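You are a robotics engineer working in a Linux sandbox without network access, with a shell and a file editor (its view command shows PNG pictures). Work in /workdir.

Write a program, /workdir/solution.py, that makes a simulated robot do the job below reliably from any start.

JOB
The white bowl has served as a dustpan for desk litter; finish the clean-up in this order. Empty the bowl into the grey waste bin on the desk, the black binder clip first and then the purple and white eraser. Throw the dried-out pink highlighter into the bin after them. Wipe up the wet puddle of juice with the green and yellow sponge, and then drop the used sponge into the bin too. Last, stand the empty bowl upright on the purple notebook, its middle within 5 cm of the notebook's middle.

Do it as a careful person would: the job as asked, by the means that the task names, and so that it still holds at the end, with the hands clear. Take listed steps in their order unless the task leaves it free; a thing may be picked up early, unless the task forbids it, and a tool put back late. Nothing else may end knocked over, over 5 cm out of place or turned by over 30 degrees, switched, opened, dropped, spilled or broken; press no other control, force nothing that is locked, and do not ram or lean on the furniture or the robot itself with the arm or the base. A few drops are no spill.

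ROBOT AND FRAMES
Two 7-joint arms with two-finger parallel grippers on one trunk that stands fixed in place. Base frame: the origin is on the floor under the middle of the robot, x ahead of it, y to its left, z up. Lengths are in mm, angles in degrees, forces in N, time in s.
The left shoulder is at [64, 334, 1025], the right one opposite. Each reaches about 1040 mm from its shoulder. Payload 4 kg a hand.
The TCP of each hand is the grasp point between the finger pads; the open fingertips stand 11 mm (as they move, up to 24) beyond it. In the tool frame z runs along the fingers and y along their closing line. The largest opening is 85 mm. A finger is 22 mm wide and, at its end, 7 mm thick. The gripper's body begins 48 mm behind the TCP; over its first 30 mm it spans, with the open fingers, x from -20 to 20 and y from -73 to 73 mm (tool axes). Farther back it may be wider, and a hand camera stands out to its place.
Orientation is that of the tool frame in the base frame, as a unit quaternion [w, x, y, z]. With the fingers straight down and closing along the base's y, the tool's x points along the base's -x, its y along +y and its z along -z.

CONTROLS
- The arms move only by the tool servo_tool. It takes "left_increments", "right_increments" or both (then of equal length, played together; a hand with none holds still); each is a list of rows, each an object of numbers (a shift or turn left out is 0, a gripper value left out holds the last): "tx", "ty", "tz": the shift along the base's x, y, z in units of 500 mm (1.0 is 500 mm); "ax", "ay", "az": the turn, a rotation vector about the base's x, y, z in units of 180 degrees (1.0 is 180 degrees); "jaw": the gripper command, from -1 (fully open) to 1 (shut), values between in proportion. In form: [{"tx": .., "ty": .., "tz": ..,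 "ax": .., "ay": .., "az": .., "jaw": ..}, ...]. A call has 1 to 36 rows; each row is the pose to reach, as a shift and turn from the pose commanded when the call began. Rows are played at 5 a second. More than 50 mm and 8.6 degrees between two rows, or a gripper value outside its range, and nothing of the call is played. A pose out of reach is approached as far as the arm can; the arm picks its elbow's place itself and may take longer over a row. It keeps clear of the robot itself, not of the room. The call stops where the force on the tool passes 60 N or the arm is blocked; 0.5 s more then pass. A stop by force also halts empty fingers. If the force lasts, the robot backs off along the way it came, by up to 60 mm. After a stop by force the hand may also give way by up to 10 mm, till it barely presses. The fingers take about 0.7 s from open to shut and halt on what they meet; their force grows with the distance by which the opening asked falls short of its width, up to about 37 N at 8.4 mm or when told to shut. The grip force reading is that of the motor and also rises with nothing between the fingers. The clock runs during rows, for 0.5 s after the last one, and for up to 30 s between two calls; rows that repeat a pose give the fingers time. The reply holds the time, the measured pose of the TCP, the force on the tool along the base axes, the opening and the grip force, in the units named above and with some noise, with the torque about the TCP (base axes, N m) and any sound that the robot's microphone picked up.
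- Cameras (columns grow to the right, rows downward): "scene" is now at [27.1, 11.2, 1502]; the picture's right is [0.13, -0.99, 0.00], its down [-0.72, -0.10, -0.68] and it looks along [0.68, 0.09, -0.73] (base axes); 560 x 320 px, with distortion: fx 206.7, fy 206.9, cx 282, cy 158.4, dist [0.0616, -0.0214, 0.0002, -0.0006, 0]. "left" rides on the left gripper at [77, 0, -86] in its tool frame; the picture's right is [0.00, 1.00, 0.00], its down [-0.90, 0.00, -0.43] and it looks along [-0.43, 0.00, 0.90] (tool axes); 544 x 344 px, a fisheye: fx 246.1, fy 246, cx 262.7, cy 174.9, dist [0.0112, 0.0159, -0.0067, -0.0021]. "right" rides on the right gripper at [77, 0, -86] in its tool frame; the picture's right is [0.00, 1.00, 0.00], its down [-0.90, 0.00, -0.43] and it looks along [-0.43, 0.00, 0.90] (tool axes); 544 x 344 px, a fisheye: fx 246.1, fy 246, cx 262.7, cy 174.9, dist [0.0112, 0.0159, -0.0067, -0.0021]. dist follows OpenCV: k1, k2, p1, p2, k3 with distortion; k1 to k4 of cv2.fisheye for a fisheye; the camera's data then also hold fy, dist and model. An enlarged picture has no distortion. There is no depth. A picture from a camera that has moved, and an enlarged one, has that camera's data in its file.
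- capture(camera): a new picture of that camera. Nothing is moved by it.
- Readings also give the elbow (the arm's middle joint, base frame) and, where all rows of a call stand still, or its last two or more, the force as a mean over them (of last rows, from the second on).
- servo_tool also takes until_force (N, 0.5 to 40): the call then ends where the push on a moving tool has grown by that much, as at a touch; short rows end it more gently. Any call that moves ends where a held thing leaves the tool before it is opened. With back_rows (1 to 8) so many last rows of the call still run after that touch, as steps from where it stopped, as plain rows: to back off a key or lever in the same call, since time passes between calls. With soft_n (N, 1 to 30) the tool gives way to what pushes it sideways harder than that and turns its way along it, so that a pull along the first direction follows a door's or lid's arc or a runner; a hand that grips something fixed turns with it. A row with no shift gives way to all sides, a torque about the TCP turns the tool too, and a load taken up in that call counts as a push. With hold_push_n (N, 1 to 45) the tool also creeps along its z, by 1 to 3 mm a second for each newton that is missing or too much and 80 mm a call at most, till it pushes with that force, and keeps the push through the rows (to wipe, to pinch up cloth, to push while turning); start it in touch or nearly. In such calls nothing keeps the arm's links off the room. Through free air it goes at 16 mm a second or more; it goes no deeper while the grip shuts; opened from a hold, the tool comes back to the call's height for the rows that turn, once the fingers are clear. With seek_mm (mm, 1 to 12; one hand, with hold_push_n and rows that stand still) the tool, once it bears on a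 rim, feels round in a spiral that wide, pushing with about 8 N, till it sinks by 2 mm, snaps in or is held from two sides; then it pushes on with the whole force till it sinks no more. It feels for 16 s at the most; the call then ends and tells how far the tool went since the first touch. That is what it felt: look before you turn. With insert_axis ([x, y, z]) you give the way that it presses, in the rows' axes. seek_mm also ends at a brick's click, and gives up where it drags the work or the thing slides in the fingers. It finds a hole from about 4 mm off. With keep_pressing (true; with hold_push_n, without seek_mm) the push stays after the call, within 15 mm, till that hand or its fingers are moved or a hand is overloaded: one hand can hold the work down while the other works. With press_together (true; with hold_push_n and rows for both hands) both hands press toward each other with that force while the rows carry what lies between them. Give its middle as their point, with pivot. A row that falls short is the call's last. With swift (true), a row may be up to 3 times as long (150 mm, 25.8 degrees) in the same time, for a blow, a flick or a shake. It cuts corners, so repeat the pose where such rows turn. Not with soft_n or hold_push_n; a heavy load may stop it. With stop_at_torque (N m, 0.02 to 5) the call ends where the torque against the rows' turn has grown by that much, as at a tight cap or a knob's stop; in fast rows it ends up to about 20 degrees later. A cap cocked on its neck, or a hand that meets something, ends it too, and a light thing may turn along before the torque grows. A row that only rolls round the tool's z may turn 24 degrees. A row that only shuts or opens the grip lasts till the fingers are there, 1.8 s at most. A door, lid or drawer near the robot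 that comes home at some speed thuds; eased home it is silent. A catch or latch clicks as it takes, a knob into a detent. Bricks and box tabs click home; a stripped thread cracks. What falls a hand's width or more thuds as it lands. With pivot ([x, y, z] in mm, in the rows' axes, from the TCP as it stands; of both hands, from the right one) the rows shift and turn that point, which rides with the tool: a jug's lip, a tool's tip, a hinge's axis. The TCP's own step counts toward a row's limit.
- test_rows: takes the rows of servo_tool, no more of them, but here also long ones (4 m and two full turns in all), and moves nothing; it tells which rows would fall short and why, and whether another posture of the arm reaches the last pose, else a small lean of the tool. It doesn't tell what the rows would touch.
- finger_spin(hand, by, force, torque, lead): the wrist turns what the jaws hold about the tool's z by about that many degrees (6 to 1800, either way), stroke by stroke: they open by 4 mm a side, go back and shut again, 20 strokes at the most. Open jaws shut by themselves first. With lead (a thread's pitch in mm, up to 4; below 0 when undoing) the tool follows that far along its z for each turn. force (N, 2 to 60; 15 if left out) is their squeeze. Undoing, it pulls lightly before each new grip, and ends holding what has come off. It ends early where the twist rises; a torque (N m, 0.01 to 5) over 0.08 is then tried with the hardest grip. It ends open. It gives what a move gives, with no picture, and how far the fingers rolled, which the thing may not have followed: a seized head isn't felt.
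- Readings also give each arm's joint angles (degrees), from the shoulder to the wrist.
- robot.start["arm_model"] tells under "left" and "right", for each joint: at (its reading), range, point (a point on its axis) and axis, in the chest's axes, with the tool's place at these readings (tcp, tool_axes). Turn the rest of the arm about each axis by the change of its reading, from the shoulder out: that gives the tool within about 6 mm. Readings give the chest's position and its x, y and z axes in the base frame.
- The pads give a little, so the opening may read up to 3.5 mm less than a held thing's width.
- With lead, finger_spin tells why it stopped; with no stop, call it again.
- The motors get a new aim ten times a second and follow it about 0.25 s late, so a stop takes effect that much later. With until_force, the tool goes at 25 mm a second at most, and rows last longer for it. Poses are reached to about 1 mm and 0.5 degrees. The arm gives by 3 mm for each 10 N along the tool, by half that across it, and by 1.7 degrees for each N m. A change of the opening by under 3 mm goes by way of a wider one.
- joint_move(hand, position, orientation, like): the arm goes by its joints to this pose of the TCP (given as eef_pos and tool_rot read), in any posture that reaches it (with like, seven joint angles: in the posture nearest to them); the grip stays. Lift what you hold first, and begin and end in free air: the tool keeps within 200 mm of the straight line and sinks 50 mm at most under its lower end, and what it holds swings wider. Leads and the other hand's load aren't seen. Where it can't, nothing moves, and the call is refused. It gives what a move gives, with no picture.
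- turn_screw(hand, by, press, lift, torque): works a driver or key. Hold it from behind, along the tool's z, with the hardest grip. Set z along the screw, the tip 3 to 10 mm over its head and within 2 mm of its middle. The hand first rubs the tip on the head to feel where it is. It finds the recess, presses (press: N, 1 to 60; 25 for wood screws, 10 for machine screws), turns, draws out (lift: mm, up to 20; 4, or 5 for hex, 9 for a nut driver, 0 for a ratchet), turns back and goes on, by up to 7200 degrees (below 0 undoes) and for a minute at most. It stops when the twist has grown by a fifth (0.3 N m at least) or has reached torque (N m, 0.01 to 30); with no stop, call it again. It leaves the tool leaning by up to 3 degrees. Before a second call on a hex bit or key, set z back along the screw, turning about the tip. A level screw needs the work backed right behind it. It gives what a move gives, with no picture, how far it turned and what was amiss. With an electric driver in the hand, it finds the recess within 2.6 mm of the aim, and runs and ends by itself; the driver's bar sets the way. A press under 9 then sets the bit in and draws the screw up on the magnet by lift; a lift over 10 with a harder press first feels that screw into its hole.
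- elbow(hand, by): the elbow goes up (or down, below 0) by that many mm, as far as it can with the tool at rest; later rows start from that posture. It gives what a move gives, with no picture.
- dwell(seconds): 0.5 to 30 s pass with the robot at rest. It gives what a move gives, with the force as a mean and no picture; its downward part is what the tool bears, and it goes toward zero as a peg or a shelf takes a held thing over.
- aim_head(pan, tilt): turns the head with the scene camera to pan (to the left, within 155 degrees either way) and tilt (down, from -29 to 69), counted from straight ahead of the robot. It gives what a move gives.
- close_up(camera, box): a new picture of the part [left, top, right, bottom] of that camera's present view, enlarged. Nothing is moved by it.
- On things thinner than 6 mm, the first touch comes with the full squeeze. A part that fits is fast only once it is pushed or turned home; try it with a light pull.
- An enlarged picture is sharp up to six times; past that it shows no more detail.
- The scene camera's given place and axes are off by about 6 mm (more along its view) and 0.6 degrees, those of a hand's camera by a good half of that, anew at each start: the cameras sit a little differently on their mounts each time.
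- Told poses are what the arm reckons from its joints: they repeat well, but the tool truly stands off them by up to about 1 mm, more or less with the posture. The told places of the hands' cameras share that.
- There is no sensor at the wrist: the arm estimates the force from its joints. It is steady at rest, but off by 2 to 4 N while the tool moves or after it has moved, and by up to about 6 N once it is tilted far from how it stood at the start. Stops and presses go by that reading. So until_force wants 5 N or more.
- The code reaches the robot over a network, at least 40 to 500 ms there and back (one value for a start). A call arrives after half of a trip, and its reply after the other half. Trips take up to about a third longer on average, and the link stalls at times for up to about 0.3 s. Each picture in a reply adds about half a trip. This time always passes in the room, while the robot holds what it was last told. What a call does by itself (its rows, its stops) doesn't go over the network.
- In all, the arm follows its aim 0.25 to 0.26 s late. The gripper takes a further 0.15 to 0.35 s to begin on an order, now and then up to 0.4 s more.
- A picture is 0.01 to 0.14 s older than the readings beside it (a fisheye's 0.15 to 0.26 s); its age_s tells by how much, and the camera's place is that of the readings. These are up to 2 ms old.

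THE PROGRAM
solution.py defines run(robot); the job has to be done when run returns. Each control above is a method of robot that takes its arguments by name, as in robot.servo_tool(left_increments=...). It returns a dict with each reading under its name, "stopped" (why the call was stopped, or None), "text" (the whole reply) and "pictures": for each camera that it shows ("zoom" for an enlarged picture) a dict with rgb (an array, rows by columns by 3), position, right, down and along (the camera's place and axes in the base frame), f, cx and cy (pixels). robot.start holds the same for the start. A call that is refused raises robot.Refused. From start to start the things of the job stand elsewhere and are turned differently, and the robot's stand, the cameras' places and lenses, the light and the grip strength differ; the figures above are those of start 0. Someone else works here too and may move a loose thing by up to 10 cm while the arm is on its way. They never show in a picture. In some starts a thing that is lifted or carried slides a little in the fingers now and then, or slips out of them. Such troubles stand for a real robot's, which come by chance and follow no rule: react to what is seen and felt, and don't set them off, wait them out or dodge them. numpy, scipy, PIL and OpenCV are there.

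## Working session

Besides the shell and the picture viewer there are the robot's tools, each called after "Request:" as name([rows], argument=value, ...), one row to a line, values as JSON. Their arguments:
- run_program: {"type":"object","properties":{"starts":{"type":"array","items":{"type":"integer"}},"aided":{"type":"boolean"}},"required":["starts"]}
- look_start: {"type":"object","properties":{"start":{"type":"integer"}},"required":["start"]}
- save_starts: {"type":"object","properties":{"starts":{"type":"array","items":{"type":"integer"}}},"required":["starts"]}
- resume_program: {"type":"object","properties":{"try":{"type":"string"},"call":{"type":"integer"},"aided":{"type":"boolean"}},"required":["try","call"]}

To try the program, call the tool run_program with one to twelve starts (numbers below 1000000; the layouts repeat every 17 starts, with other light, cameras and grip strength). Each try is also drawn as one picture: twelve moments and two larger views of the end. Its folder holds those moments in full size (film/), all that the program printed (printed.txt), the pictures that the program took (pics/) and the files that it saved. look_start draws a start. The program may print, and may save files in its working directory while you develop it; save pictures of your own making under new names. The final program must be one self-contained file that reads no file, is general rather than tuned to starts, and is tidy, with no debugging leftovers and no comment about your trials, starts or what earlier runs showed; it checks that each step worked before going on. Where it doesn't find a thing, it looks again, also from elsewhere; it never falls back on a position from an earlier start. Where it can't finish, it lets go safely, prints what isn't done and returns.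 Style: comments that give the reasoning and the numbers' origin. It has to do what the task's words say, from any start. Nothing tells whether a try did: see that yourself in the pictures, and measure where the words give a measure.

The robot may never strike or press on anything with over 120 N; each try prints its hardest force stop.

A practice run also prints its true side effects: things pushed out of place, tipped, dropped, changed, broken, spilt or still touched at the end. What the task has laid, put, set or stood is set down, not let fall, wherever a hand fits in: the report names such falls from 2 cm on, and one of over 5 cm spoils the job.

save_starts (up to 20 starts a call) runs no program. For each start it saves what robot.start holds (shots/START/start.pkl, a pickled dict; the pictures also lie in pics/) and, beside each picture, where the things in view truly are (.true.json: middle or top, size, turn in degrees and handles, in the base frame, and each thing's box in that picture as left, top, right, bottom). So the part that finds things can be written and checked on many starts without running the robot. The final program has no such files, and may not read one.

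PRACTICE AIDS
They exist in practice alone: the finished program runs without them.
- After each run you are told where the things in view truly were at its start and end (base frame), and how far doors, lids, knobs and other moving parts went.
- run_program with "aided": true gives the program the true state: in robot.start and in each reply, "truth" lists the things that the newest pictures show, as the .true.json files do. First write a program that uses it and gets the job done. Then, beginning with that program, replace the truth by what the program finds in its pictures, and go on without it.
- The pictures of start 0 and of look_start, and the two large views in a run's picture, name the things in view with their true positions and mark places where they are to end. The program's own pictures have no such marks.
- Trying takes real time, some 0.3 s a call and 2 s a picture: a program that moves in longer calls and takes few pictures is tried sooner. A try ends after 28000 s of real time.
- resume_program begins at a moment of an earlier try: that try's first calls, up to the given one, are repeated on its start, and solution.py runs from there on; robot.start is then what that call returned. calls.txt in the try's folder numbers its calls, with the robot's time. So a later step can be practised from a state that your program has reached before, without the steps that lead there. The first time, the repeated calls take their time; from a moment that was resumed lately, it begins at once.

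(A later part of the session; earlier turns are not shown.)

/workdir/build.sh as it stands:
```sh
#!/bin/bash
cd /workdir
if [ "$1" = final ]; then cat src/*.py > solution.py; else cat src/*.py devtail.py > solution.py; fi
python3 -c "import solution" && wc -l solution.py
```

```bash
    box = np.array(list(itertools.product((-1, 0, 1), (-1, 1), (-1, 1))))
    return middle + about_vertical(angle).apply(box * thing.size / 2)
''')
sub('''            raised = self.notebook and find_bowl(picture, square(self.notebook.centre, 90), NOTEBOOK_TOP)
            return raised or find_bowl(picture, box)''','''            on_notebook = self.notebook and find_bowl(picture, square(self.notebook.centre, 90), NOTEBOOK_TOP)
            return on_notebook or find_bowl(picture, box)''')
between('''    def search(self, arm, thing):''','''    def look_into_bin(''','''    def look_for(self, arm, thing):
        near = self.desk.bowl if thing is BOWL and self.desk.bowl is not None else arm.pose
        return first(self.locate(thing, picture) for picture in self.views(arm, near))

    def search(self, arm, thing):
        seen = self.sighted.pop(thing.name, None) or self.look_for(arm, thing)
        if seen is None:
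            raise NotDone('the %s is nowhere to be seen' % thing.name)
        return seen

''')
sub('''            self.sighted[thing.name] = first(self.locate(thing, picture) for picture in self.views(arm, arm.pose))
''','''            self.sighted[thing.name] = self.look_for(arm, thing)
''')
between('''    def survey(self):''','''    # -- picking up''','''    def calibrate_hand_camera(self):
        """Learn how the right hand's camera sits, from four quarter turns over the bowl; returns those pictures."""
        arm, pictures = self.right, []
        yaws = heading(self.desk.bowl - arm.shoulder[:2]) - np.array([45, 135, 225, 315])
        for yaw in sorted(yaws, key=lambda yaw: abs(yaw - arm.pose[3])):
            arm.go(arm.within_reach(np.r_[self.desk.bowl, BIN_TOP + 56, yaw, 0, 0]))        # tips 45 mm over the rim
            pictures.append(self.update(arm.picture(), 0))
        sightings = [(picture, find_bowl(picture, square(self.desk.bowl, 30))) for picture in pictures]
        error, misfit = hand_camera_error(sightings) if all(bowl for _, bowl in sightings) else (None, np.inf)
        if misfit > 1.2:        # it is about 0.4 mm for a bowl that stays put
            self.desk.bowl = None
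            raise Mishap('the bowl did not stay in its place')
        arm.mount_error = error
        for picture in pictures:
            picture.calibrate(error)
            self.desk.note_bare(picture)
        self.update(pictures[-1], 0)
        return pictures

    def calibrate_scene_camera(self):
        """Learn how it sits, from where it shows the rims that the hand's camera has measured; returns its picture."""
        scene = self.scene()
        self.look_into_bin()
        rims = ((find_bin(scene), BIN_TOP, self.desk.bin), (find_bowl(scene), DESK_Z + BOWL_HEIGHT, self.desk.bowl))
        pairs = [(np.r_[seen.centre, top - 2], true) for seen, top, true in rims
                 if seen and distance(seen.centre, true) < 35]          # more than the mount allows: it was moved
        if pairs:
            self.scene_error = scene_camera_error(scene, *map(np.array, zip(*pairs)))
        scene.calibrate(self.scene_error)
        return scene

    def survey(self):
        """Find the bin and the bowl, calibrate the cameras on them, and note what else those pictures show."""
        waste_bin = first(map(find_bin, self.overviews()))
        if waste_bin is None:
            raise NotDone('the bin is nowhere to be seen')
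        self.desk.bin = waste_bin.centre
        self.left.go(PARKED['left'])
        self.sighted[BOWL.name] = find_bowl(self.right.picture()) or find_bowl(self.scene())
        self.desk.bowl = self.search(self.right, BOWL).centre
        pictures = self.calibrate_hand_camera()
        for thing in (CLIP, HIGHLIGHTER, SPONGE):
            self.sighted[thing.name] = first(self.locate(thing, picture) for picture in reversed(pictures))
        self.wet = self.puddle_in(pictures)
        self.notebook = find_notebook(self.calibrate_scene_camera())

    def puddle_in(self, pictures):
        """The points of the largest wet patch in any of the pictures; the wood's grain makes none of 10 cm2."""
        patches = [patch for picture in pictures for patch in find_juice(picture, WORK_AREA, self.desk.holds)
                   if patch.area > 1000]
        return max(patches, key=lambda patch: patch.area).points if patches else np.empty((0, 2))

''')
between('''    def best_grasp(self, arm, poses, cost, thing):''','''    def middle_of(''','''    def best_grasp(self, arm, poses, cost, thing):
        """The cheapest pose, with the open hand judged all the way down from the hover; None if none will do."""
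        strains = [arm.strain(backed(poses, by), thing.opening, thing is not BOWL) for by in (0, 30, 65, HOVER)]
        blocked = sum(8 * (distance(poses, spot) < 20) for spot in self.blocked)
        cost = cost + blocked + arm.effort(poses) + np.max(strains, axis=0)
        return poses[cost.argmin()] if np.isfinite(cost.min()) else None

''')
between('''    def lifting_strain(self, poses):''','''    def plan_wall_grip(''','''    def lifting_strain(self, poses):
        """For the hand at a standing bowl: the worst strain on the way up with it, and back along the fingers."""
        self.desk.clutter_distance[:] = 100      # what the bowl stands on is no clutter
        arm, flat = self.left, poses.reshape(-1, 6)
        ways = (flat, raised(flat, 100), backed(flat, 70))
        strain = np.max([arm.strain(way, BOWL.opening, mind_bowl=False) for way in ways], axis=0)
        # Last resorts: a nearly straight wrist, which may flip over as the elbow sags, and a pose that
        # the arm cannot keep on the way up to the bin's rim.
        straight, cramped = ~arm.posture(flat, least_bend=40)[2], ~arm.posture(raised(flat, 220))[2]
        return (strain + 20 * straight + 10 * cramped).reshape(poses.shape[:-1])

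    def standing_cost(self, poses, turns):
        """On the notebook, the hand is best on the robot's side, away from the clutter, after little turning."""
        return self.lifting_strain(poses) + 0.02 * (poses[..., 0] - self.notebook.centre[0]) + 0.03 * abs(turns)

''')
sub('''        """Hover over a thing until it is seen to be where it was expected; returns that sighting, its picture and the grasp."""''',
'''        """Hover over a thing until it is seen where it was expected; returns that sighting, its picture, a grasp."""''')
between('''        if thing is BOWL:
            corners = np.vstack(''','''        self.check_grip(arm)
        if thing is BOWL:
            self.desk.bowl = None''','''        corners = orientation(grasp).inv().apply(corners_of(thing, middle, seen.angle) - grasp[:3])
        arm.held = Held(thing, grasp, middle, seen.angle, arm.opening, corners)
''')
sub("else grasp + (0, 0, 60, 0, 0, 0)]","else raised(grasp, 60)]")
sub('''        """Lift clip and eraser 30 mm, turn them inside the bowl, then lean by 44 degrees towards the handles or across them.
''','''        """Lift clip and eraser 30 mm, turn them inside the bowl, then lean 44 degrees to the handles or across them.
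''')
sub('''        homeward = np.array(paths)[:, -1, 4:] @ direction(heading(self.right.shoulder - pivot))     # this winds the wrist up
''','''        # A lean towards the shoulder straightens the wrist, which then winds up.
        homeward = np.array(paths)[:, -1, 4:] @ direction(heading(self.right.shoulder - pivot))
''')
sub("path[-1] + (0, 0, 25, 0, 0, 0)","raised(path[-1], 25)")
sub("arm.route(grasp + (0, 0, 70, 0, 0, 0))","arm.route(raised(grasp, 70))")
between('''    def in_bin(self, thing):''','''    def throw_away(self):''','''    def shows_in_bin(self, thing, picture):
        if thing is not CLIP:
            return shows_tint(picture, self.desk.bin, thing.tint)
        bottom = circle(self.desk.bin, BIN_FOOT_RADIUS, DESK_Z)
        return shows_edges(self.right.close_up(picture, bottom), self.desk.bin)

    def in_bin(self, thing):
        """Look into the bin for a thing; if it does not show, once more with the hand turned."""
        return any(self.shows_in_bin(thing, self.look_into_bin(turn)) for turn in (0, 90))

    def plan_release(self):
        """A pose over the bin, and how far the hand can go down from it: a long fall may jolt the light bin.

        The fingertips stay 120 mm over the bottom, clear of a highlighter that leans on the wall.
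        """
        arm = self.right
        choices = np.array([(shift, yaw, *lean) for shift, yaw, lean in
                            itertools.product(range(-40, 41, 10), arm.pose[3] + np.arange(-60, 61, 30), LEANS)])
        # The gripper's body goes over the middle, shifted along the tool's x to make room for the camera.
        poses = np.c_[np.tile([*self.desk.bin, BIN_TOP + 60], (len(choices), 1)), choices[:, 1:]]
        poses[:, :2] -= orientation(poses).apply(choices[:, :1] * (1, 0, 0) + (0, 0, -50))[:, :2]
        depths = np.array([0, 40, 70, 100, 130, 160, 190])
        strain = np.maximum.accumulate([arm.strain(raised(poses, -depth), WIDE_OPEN) for depth in depths])
        cost = np.where(depths[:, None] > 60, strain + arm.effort(poses) - 0.04 * depths[:, None], np.inf)
        if not np.isfinite(cost.min()):
            raise NotDone('the bin is out of reach')
        level, best = np.unravel_index(cost.argmin(), cost.shape)
        return poses[best], depths[level]

''')
sub("above - (0, 0, depth, 0, 0, 0)]","raised(above, -depth)]")
sub("spaced([poses[0] + (0, 0, 60, 0, 0, 0), *poses], 20) + (0, 0, GAPS_WANTED[0], 0, 0, 0)","raised(spaced([raised(poses[0], 60), *poses], 20), GAPS_WANTED[0])")
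sub('''        colours, seen = picture.sample(np.c_[self.wet, np.full(len(self.wet), DESK_Z)][None], cv2.GaussianBlur(picture.colour, (0, 0), 1.5))
''','''        points = np.c_[self.wet, np.full(len(self.wet), DESK_Z)]
        colours, seen = picture.sample(points[None], cv2.GaussianBlur(picture.colour, (0, 0), 1.5))
''')
sub("arm.go(poses[0] + (0, 0, 45, 0, 0, 0))","arm.go(raised(poses[0], 45))")
sub("[poses[0] - (0, 0, 8, 0, 0, 0)]","[raised(poses[0], -8)]")
sub("[arm.pose + (0, 0, 80, 0, 0, 0)]","[raised(arm.pose, 80)]")
sub('''            self.notebook = seen or self.notebook or first(map(find_notebook, self.views(arm, np.array(LOOKOUTS['left'][0]))))
''','''            self.notebook = seen or self.notebook or first(map(find_notebook, self.views(arm, LOOKOUTS['left'][0])))
''')
sub('''            turns = np.arange(-300, 301, 15)
            poses = np.array([carried(held.grasp, held.centre, np.r_[self.notebook.centre, NOTEBOOK_TOP], turn) for turn in turns])
''','''            target, turns = np.r_[self.notebook.centre, NOTEBOOK_TOP], np.arange(-300, 301, 15)
            poses = np.array([carried(held.grasp, held.centre, target, turn) for turn in turns])
''')
sub("arm.go(pose + (0, 0, 50, 0, 0, 0), step=30)","arm.go(raised(pose, 50), step=30)")
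sub('''        # The bowl droops in the fingers and so lands up to 15 mm early; a stop above that may be noise and is tried again.
''','''        # A bowl that has slid in the fingers may land up to 15 mm early. A stop above that may be noise in the
        # force reading, so the hand goes on; only a real touch stops it again at once.
''')
sub("[pose - (0, 0, 12, 0, 0, 0)]","[raised(pose, -12)]")
sub("backed(arm.pose, 70) + (0, 0, 50, 0, 0, 0)]","raised(backed(arm.pose, 70), 50)]")
EOF
PYTHONPATH=. python3 /tmp/e3.py
python3 - <<'EOF'
# move raised() beside backed()
import sys; sys.path.insert(0,'/workdir')
from ed import *
sub('''def raised(poses, by):
    return poses + np.r_[UP * by, 0, 0, 0]


''','')
sub('''def carried(grasp''','''def raised(poses, by):
    return poses + np.r_[UP * by, 0, 0, 0]


def carried(grasp''')
EOF
awk 'length>120{print FILENAME":"FNR":"$0}' src/*.py; grep -n '0, 0, 0)' src/50_job.py; ./build.sh final; cat src/50_job.py | head -n 330
```

```text
1375 solution.py

# ---------------------------------------------------------------- the job

# All litter is gripped across its second size.
#   tint:    how its (red, yellow) differ from grey, and from the litter that is in the bin before it
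#   opening: of the fingers on the way down
#   squeeze: what they are then told; 17 mm short of its width, the sponge gets about 6 N
#   slides:  places along it that may be gripped
#   tips:    heights of the fingertips over what it lies on, the best first; the sponge's are high, so that they
#            don't scrape the desk in wiping
Thing = namedtuple('Thing', 'name size find tint opening squeeze slides tips')
CLIP = Thing('binder clip', CLIP_SIZE, find_clip, None, 41, 0, (0,), np.arange(3, 14, 1.5))
ERASER = Thing('eraser', ERASER_SIZE, find_eraser, (0, -1), 38, 0, (-8, 0, 8), np.arange(2.5, 17, 1.5))
HIGHLIGHTER = Thing('highlighter', HIGHLIGHTER_SIZE, find_highlighter, (1, 0.6), 32, 0, range(-48, 49, 12),
                    (3, 4.5, 6, 7.5))
SPONGE = Thing('sponge', SPONGE_SIZE, find_sponge, (-0.7, 0.7), 82, 43, (-22, 0, 22), (12, 15))
BOWL = Thing('bowl', None, None, None, 36, 0, None, None)
# What a hand holds: the hand's pose, the thing's middle and heading, and the opening, all as they were at the grip,
# and the thing's corners in the tool frame.
Held = namedtuple('Held', 'thing grasp centre angle width corners')

NOTEBOOK_TOP = DESK_Z + NOTEBOOK_SIZE[2]
# Out of the other arm's way and out of the scene camera's view of the desk.
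PARKED = {'left': np.array([380.0, 400, 1170, 60, 0, 0]), 'right': np.array([300.0, -620, 1150, -140, 0, 0])}
# Points on each arm's side of the desk whose views, some 400 mm across, together cover it.
LOOKOUTS = {'left': np.array([(480, 400), (640, 400), (500, -150)]),
            'right': np.array([(500, -200), (680, -120), (500, -520), (680, -420)])}
ATTEMPTS = 10           # for each step


def corners_of(thing, middle, angle):
    """Points on a thing's outline; the bowl's middle is that of its foot."""
    if thing is BOWL:
        return np.vstack([circle(middle, radius, middle[2] + height, 12) for radius, height in BOWL_OUTSIDE[[0, 2, 5]]])
    box = np.array(list(itertools.product((-1, 0, 1), (-1, 1), (-1, 1))))
    return middle + about_vertical(angle).apply(box * thing.size / 2)


def wall_grips(foot):
    """Grips on the wall of a bowl that stands at `foot`: a row for each way of holding it, a column for each side.

    The tips go down to 20 mm over the foot, where the wall's radius is 50.5 mm and it leans out by 32 degrees along
    the pads. So deep, the curved wall hooks behind the pads; held at its rim, a bowl that slides a little tips out.
    The hand camera may be on either side, and the hand may swivel about the pads' middle.
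    """
    ways = []
    for yaw, swivel in itertools.product((-90, 90), (-20, -10, 0, 10, 20)):
        straight = backed(np.array([50.5, 0, 20, yaw, 32, 0]), fingertip(15))
        ways.append(pose_of(straight[:3], orientation(straight) * Rotation.from_euler('y', swivel, degrees=True), yaw))
    return np.array([[carried(way, 0, foot, side) for side in range(-180, 541, 15)] for way in ways])


class Job:
    def __init__(self, robot):
        self.robot, self.desk = robot, Desk()
        self.left, self.right = Arm(robot, 'left', self.desk), Arm(robot, 'right', self.desk)
        self.scene_error = np.zeros(6)
        self.sighted = {}               # the last sighting of each thing that has not been touched since
        self.blocked = []               # where the fingers met something unseen, such as a brush of the desk's colour
        self.notebook = None
        self.wet = np.empty((0, 2))     # points of the puddle that have not been seen dry

    # -- keeping track

    def scene(self):
        picture = Picture(self.robot.capture(camera='scene')['pictures']['scene'], self.scene_error)
        for arm in (self.left, self.right):
            arm.hide_in(picture)
        return picture

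    def update(self, picture, accuracy):
        """Follow the bin and the bowl, which someone may move; a shift within the picture's accuracy is none."""
        for name, find in (('bin', find_bin), ('bowl', find_bowl)):
            place = getattr(self.desk, name)
            seen = place is not None and find(picture, square(place, 130))
            if seen and distance(seen.centre, place) > accuracy:
                setattr(self.desk, name, seen.centre)
        return picture

    def watch(self):
        return self.update(self.scene(), 15)

    def views(self, arm, near):
        """Pictures from one place after another, beginning where the thing is most likely to be."""
        yield self.update(arm.look_at(np.r_[near[:2], DESK_Z], 430, turn=45), 4)
        yield self.watch()
        for spot in LOOKOUTS[arm.name]:
            yield self.update(arm.look_at(np.r_[spot, DESK_Z], 430, turn=90), 4)

    def locate(self, thing, picture, box=WORK_AREA):
        if thing is BOWL:
            on_notebook = self.notebook and find_bowl(picture, square(self.notebook.centre, 90), NOTEBOOK_TOP)
            return on_notebook or find_bowl(picture, box)
        if thing is CLIP:       # the desk holds other small black things, so it has to lie where bare wood was
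            seen = find_clip(picture, box, lambda spot: self.desk.in_bowl(spot) or self.desk.share_bare(spot, 10) > 0.9)
        else:
            seen = thing.find(picture, box, self.desk.holds)
        if seen and thing in (CLIP, ERASER) and not self.desk.in_bowl(seen.centre):     # it lies lower than was assumed
            z = DESK_Z + thing.size[2] / 2
            return seen._replace(centre=picture.onto(np.r_[seen.centre, z + BOWL_FLOOR], z)[:2])
        return seen

    def look_for(self, arm, thing):
        near = self.desk.bowl if thing is BOWL and self.desk.bowl is not None else arm.pose
        return first(self.locate(thing, picture) for picture in self.views(arm, near))

    def search(self, arm, thing):
        seen = self.sighted.pop(thing.name, None) or self.look_for(arm, thing)
        if seen is None:
            raise NotDone('the %s is nowhere to be seen' % thing.name)
        return seen

    def look_into_bin(self, turn=0):
        """From 240 mm over the rim, which then fits the picture; the whole bottom shows from there."""
        for turn in (turn, 90):
            picture = self.right.look_at(np.r_[self.desk.bin, BIN_TOP - 60], 300, turn)
            if find_bin(picture, square(self.desk.bin, 130)):
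                return self.update(picture, 0)
        raise Mishap('the bin is not where it was')

    def overviews(self):
        """Pictures that take no move of an arm. The hands start high over the desk and look straight down."""
        self.robot.aim_head(pan=0, tilt=50)
        yield self.left.picture()
        yield self.scene()
        yield self.right.picture()
        for pan in (-20, 20):
            self.robot.aim_head(pan=pan, tilt=50)
            picture = self.scene()
            self.robot.aim_head(pan=0, tilt=50)
            yield picture

    def calibrate_hand_camera(self):
        """Learn how the right hand's camera sits, from four quarter turns over the bowl; returns those pictures."""
        arm, pictures = self.right, []
        yaws = heading(self.desk.bowl - arm.shoulder[:2]) - np.array([45, 135, 225, 315])
        for yaw in sorted(yaws, key=lambda yaw: abs(yaw - arm.pose[3])):
            arm.go(arm.within_reach(np.r_[self.desk.bowl, BIN_TOP + 56, yaw, 0, 0]))        # tips 45 mm over the rim
            pictures.append(self.update(arm.picture(), 0))
        sightings = [(picture, find_bowl(picture, square(self.desk.bowl, 30))) for picture in pictures]
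        error, misfit = hand_camera_error(sightings) if all(bowl for _, bowl in sightings) else (None, np.inf)
        if misfit > 1.2:        # it is about 0.4 mm for a bowl that stays put
            self.desk.bowl = None
            raise Mishap('the bowl did not stay in its place')
        arm.mount_error = error
        for picture in pictures:
            picture.calibrate(error)
            self.desk.note_bare(picture)
        self.update(pictures[-1], 0)
        return pictures

    def calibrate_scene_camera(self):
        """Learn how it sits, from where it shows the rims that the hand's camera has measured; returns its picture."""
        scene = self.scene()
        self.look_into_bin()
        rims = ((find_bin(scene), BIN_TOP, self.desk.bin), (find_bowl(scene), DESK_Z + BOWL_HEIGHT, self.desk.bowl))
        pairs = [(np.r_[seen.centre, top - 2], true) for seen, top, true in rims
                 if seen and distance(seen.centre, true) < 35]          # more than the mount allows: it was moved
        if pairs:
            self.scene_error = scene_camera_error(scene, *map(np.array, zip(*pairs)))
        scene.calibrate(self.scene_error)
        return scene

    def survey(self):
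        """Find the bin and the bowl, calibrate the cameras on them, and note what else those pictures show."""
        waste_bin = first(map(find_bin, self.overviews()))
        if waste_bin is None:
            raise NotDone('the bin is nowhere to be seen')
        self.desk.bin = waste_bin.centre
        self.left.go(PARKED['left'])
        self.sighted[BOWL.name] = find_bowl(self.right.picture()) or find_bowl(self.scene())
        self.desk.bowl = self.search(self.right, BOWL).centre
        pictures = self.calibrate_hand_camera()
        for thing in (CLIP, HIGHLIGHTER, SPONGE):
            self.sighted[thing.name] = first(self.locate(thing, picture) for picture in reversed(pictures))
        self.wet = self.puddle_in(pictures)
        self.notebook = find_notebook(self.calibrate_scene_camera())

    def puddle_in(self, pictures):
        """The points of the largest wet patch in any of the pictures; the wood's grain makes none of 10 cm2."""
        patches = [patch for picture in pictures for patch in find_juice(picture, WORK_AREA, self.desk.holds)
                   if patch.area > 1000]
        return max(patches, key=lambda patch: patch.area).points if patches else np.empty((0, 2))

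    # -- picking up

    def best_grasp(self, arm, poses, cost, thing):
        """The cheapest pose, with the open hand judged all the way down from the hover; None if none will do."""
        strains = [arm.strain(backed(poses, by), thing.opening, thing is not BOWL) for by in (0, 30, 65, HOVER)]
        blocked = sum(8 * (distance(poses, spot) < 20) for spot in self.blocked)
        cost = cost + blocked + arm.effort(poses) + np.max(strains, axis=0)
        return poses[cost.argmin()] if np.isfinite(cost.min()) else None

    def middle_of(self, thing, seen):
        if thing is BOWL:
            return np.r_[seen.centre, seen.points[0, 2] + 2 - BOWL_HEIGHT]        # the middle of its foot
        return np.r_[seen.centre, DESK_Z + BOWL_FLOOR * self.desk.in_bowl(seen.centre) + thing.size[2] / 2]

    def plan_pinch(self, thing, seen):
        """A grip across a thing, leaning and sliding along it as far as its neighbours ask for."""
        arm, middle = self.right, self.middle_of(thing, seen)
        self.desk.map_clutter(without=(seen, thing.size))
        choices = np.array([(slide, tips, yaw, *lean) for slide, tips, yaw, lean in
                            itertools.product(thing.slides, thing.tips, arm.yaws(seen.angle, 180), LEANS)])
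        poses = np.c_[middle + choices[:, :1] * np.r_[direction(seen.angle), 0], choices[:, 2:]]
        poses = backed(poses, fingertip(thing.size[1]) - thing.size[2] / 2 + choices[:, 1])
        return self.best_grasp(arm, poses, 0.04 * abs(choices[:, 0]) + 0.7 * (choices[:, 1] - thing.tips[0]), thing)

    def lifting_strain(self, poses):
        """For the hand at a standing bowl: the worst strain on the way up with it, and back along the fingers."""
        self.desk.clutter_distance[:] = 100      # what the bowl stands on is no clutter
        arm, flat = self.left, poses.reshape(-1, 6)
        ways = (flat, raised(flat, 100), backed(flat, 70))
        strain = np.max([arm.strain(way, BOWL.opening, mind_bowl=False) for way in ways], axis=0)
        # Last resorts: a nearly straight wrist, which may flip over as the elbow sags, and a pose that
        # the arm cannot keep on the way up to the bin's rim.
        straight, cramped = ~arm.posture(flat, least_bend=40)[2], ~arm.posture(raised(flat, 220))[2]
        return (strain + 20 * straight + 10 * cramped).reshape(poses.shape[:-1])

    def standing_cost(self, poses, turns):
        """On the notebook, the hand is best on the robot's side, away from the clutter, after little turning."""
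        return self.lifting_strain(poses) + 0.02 * (poses[..., 0] - self.notebook.centre[0]) + 0.03 * abs(turns)

    def plan_wall_grip(self, thing, seen):
        """A grip on the bowl with which it can also be lifted over the bin and stood on the notebook."""
        self.desk.bowl = seen.centre
        poses = wall_grips(self.middle_of(thing, seen))
        cost = self.lifting_strain(poses) + 0.01 * distance(poses, self.left.shoulder)
        if self.notebook:
            ends = wall_grips(np.r_[self.notebook.centre, NOTEBOOK_TOP])[:, None]
            cost += self.standing_cost(ends, ends[..., 3] - poses[:, :, None, 3]).min(axis=2)
        self.desk.map_clutter()
        return self.best_grasp(self.left, poses.reshape(-1, 6), cost.ravel(), thing)

    def approach(self, arm, thing):
        """Hover over a thing until it is seen where it was expected; returns that sighting, its picture, a grasp."""
        plan = self.plan_wall_grip if thing is BOWL else self.plan_pinch
        seen, picture = self.search(arm, thing), None
        for _ in range(5):
            grasp = plan(thing, seen)
            if grasp is None:
                self.make_room(thing)
            hover = backed(grasp, HOVER)
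            if picture is None or not np.allclose(arm.pose, hover, atol=10):
                arm.go(hover, thing.opening)
            if picture is not None:
                return seen, picture, grasp
            self.watch()
            picture = self.update(arm.picture(), 0)
            expected, seen = seen, self.locate(thing, picture, square(seen.centre, 120))
            if seen is None:
                raise Mishap('the %s is not where it was' % thing.name)
            if distance(seen.centre, expected.centre) > 15 or abs(wrap(seen.angle - expected.angle, 180)) > 20:
                picture = None
        raise Mishap('the %s does not stay in its place' % thing.name)

    def make_room(self, thing):
        """Once the bowl is empty, the left hand may take it up early and wait with it low over the notebook."""
        if thing in (CLIP, ERASER, BOWL) or self.desk.bowl is None:
            raise Mishap('there is no room for the hand at the %s' % thing.name)
        self.attempt(self.left, BOWL, self.hold_over_notebook)
        raise Mishap('the bowl was in the way')

    def pick_up(self, arm, thing):
        if thing is BOWL:
            self.right.go(PARKED['right'])
        seen, picture, grasp = self.approach(arm, thing)
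        arm.move([backed(grasp, 70), grasp], step=10, until_force=GUARD)
        if np.linalg.norm(arm.pose[:3] - grasp[:3]) > 5:
            self.blocked.append(grasp)
            raise Mishap('the fingers met something above the %s' % thing.name)
        arm.grip(thing.squeeze)
        self.blocked = []
        middle = self.middle_of(thing, seen)
        corners = orientation(grasp).inv().apply(corners_of(thing, middle, seen.angle) - grasp[:3])
        arm.held = Held(thing, grasp, middle, seen.angle, arm.opening, corners)
        self.check_grip(arm)
        if thing is BOWL:
            self.desk.bowl = None
        rider = thing is CLIP and self.locate(ERASER, picture, square(seen.centre, 120))
        if rider and distance(rider.centre, seen.centre) < 45:
            self.shed(rider)
        else:
            arm.move([backed(grasp, HOVER) if thing is not BOWL else raised(grasp, 60)], step=25)
        self.check_grip(arm)

    def holding(self, arm):
        """Whether the thing is still in the hand. Shut fingers tell; the sponge, too soft for that, has to be seen."""
        if arm.held and arm.held.thing is SPONGE:
            patch = np.array([[(x, y, 0) for y in range(-12, 13, 4)] for x in range(-30, 31, 4)], float)
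            colours, seen = arm.picture().sample(arm.pose[:3] + patch @ orientation(arm.pose).inv().as_matrix())
            return (is_sponge(colours) & seen).mean() > 0.3
        return arm.held is not None and arm.opening > 1.5

    def check_grip(self, arm):
        if not self.holding(arm):
            raise Mishap('the %s is not in the hand' % arm.held.thing.name)

    def plan_shedding(self, held, eraser):
        """Lift clip and eraser 30 mm, turn them inside the bowl, then lean 44 degrees to the handles or across them.

        The eraser slides at about 35 degrees, and the lift lets the 40 mm long handles dip. The turn brings the lean
        to a side that is within reach and away from the bin.
        """
        handles = held.angle + 180 * (direction(held.angle) @ (eraser.centre - held.centre[:2]) < 0)
        pivot = np.r_[(held.centre[:2] + eraser.centre) / 2, DESK_Z]
        choices, paths = list(itertools.product(range(-180, 181, 20), range(-90, 91, 30), (0, 12))), []
        for turn, side, rise in choices:
            turning = [carried(held.grasp, pivot, pivot + 30 * UP, turn * part) for part in (0, 1 / 3, 2 / 3, 1)]
            leaning = np.r_[0, 0, rise, 0, 44 * direction(handles + turn + side)]
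            paths.append(turning + [turning[-1] + leaning * part for part in (0.25, 0.5, 0.75, 1)])
        cost = self.right.strain(np.reshape(paths, (-1, 6)), held.width).reshape(len(paths), -1).max(axis=1)
        # A lean towards the shoulder straightens the wrist, which then winds up.
        homeward = np.array(paths)[:, -1, 4:] @ direction(heading(self.right.shoulder - pivot))
        cost += np.abs(choices) @ (0.015, 0.015, 0.05) + 0.1 * np.maximum(homeward, 0)
        return paths[cost.argmin()] if np.isfinite(cost.min()) else None

    def shed(self, eraser):
        """Tip the eraser off the clip's wire handles, on which it would ride along to the bin."""
        arm = self.right
        path = self.plan_shedding(arm.held, eraser)
        if path:
            # Then upright again and up to the hover, set back so that the clip does not hide the bowl's bottom.
            hover = backed(path[3], HOVER - 30) - np.r_[orientation(path[3]).apply([15, 0, 0]), 0, 0, 0]
            arm.move([*path, path[-1], path[-1], raised(path[-1], 25), hover], step=15)
            self.check_grip(arm)
            # On the handles it would be half as far from the camera, and so look far too large to be found.
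            self.sighted[ERASER.name] = self.locate(ERASER, self.update(arm.picture(), 0), square(eraser.centre, 120))
        if not self.sighted.get(ERASER.name):
            self.put_back(arm)
```

```bash
cd /workdir; ./build.sh final; grep -n '_LOG\|SIDES\|pickle\|open(' solution.py; ls runs | sed 's/.*start//' | sort -n | uniq | awk '$1>=385' | tr '\n' ' '; md5sum solution.py
```

```text
1375 solution.py
385 386 387 388 389 390 391 392 393 394 395 396 355828d3ecefec3d6d0a0df2500b211c  solution.py
```

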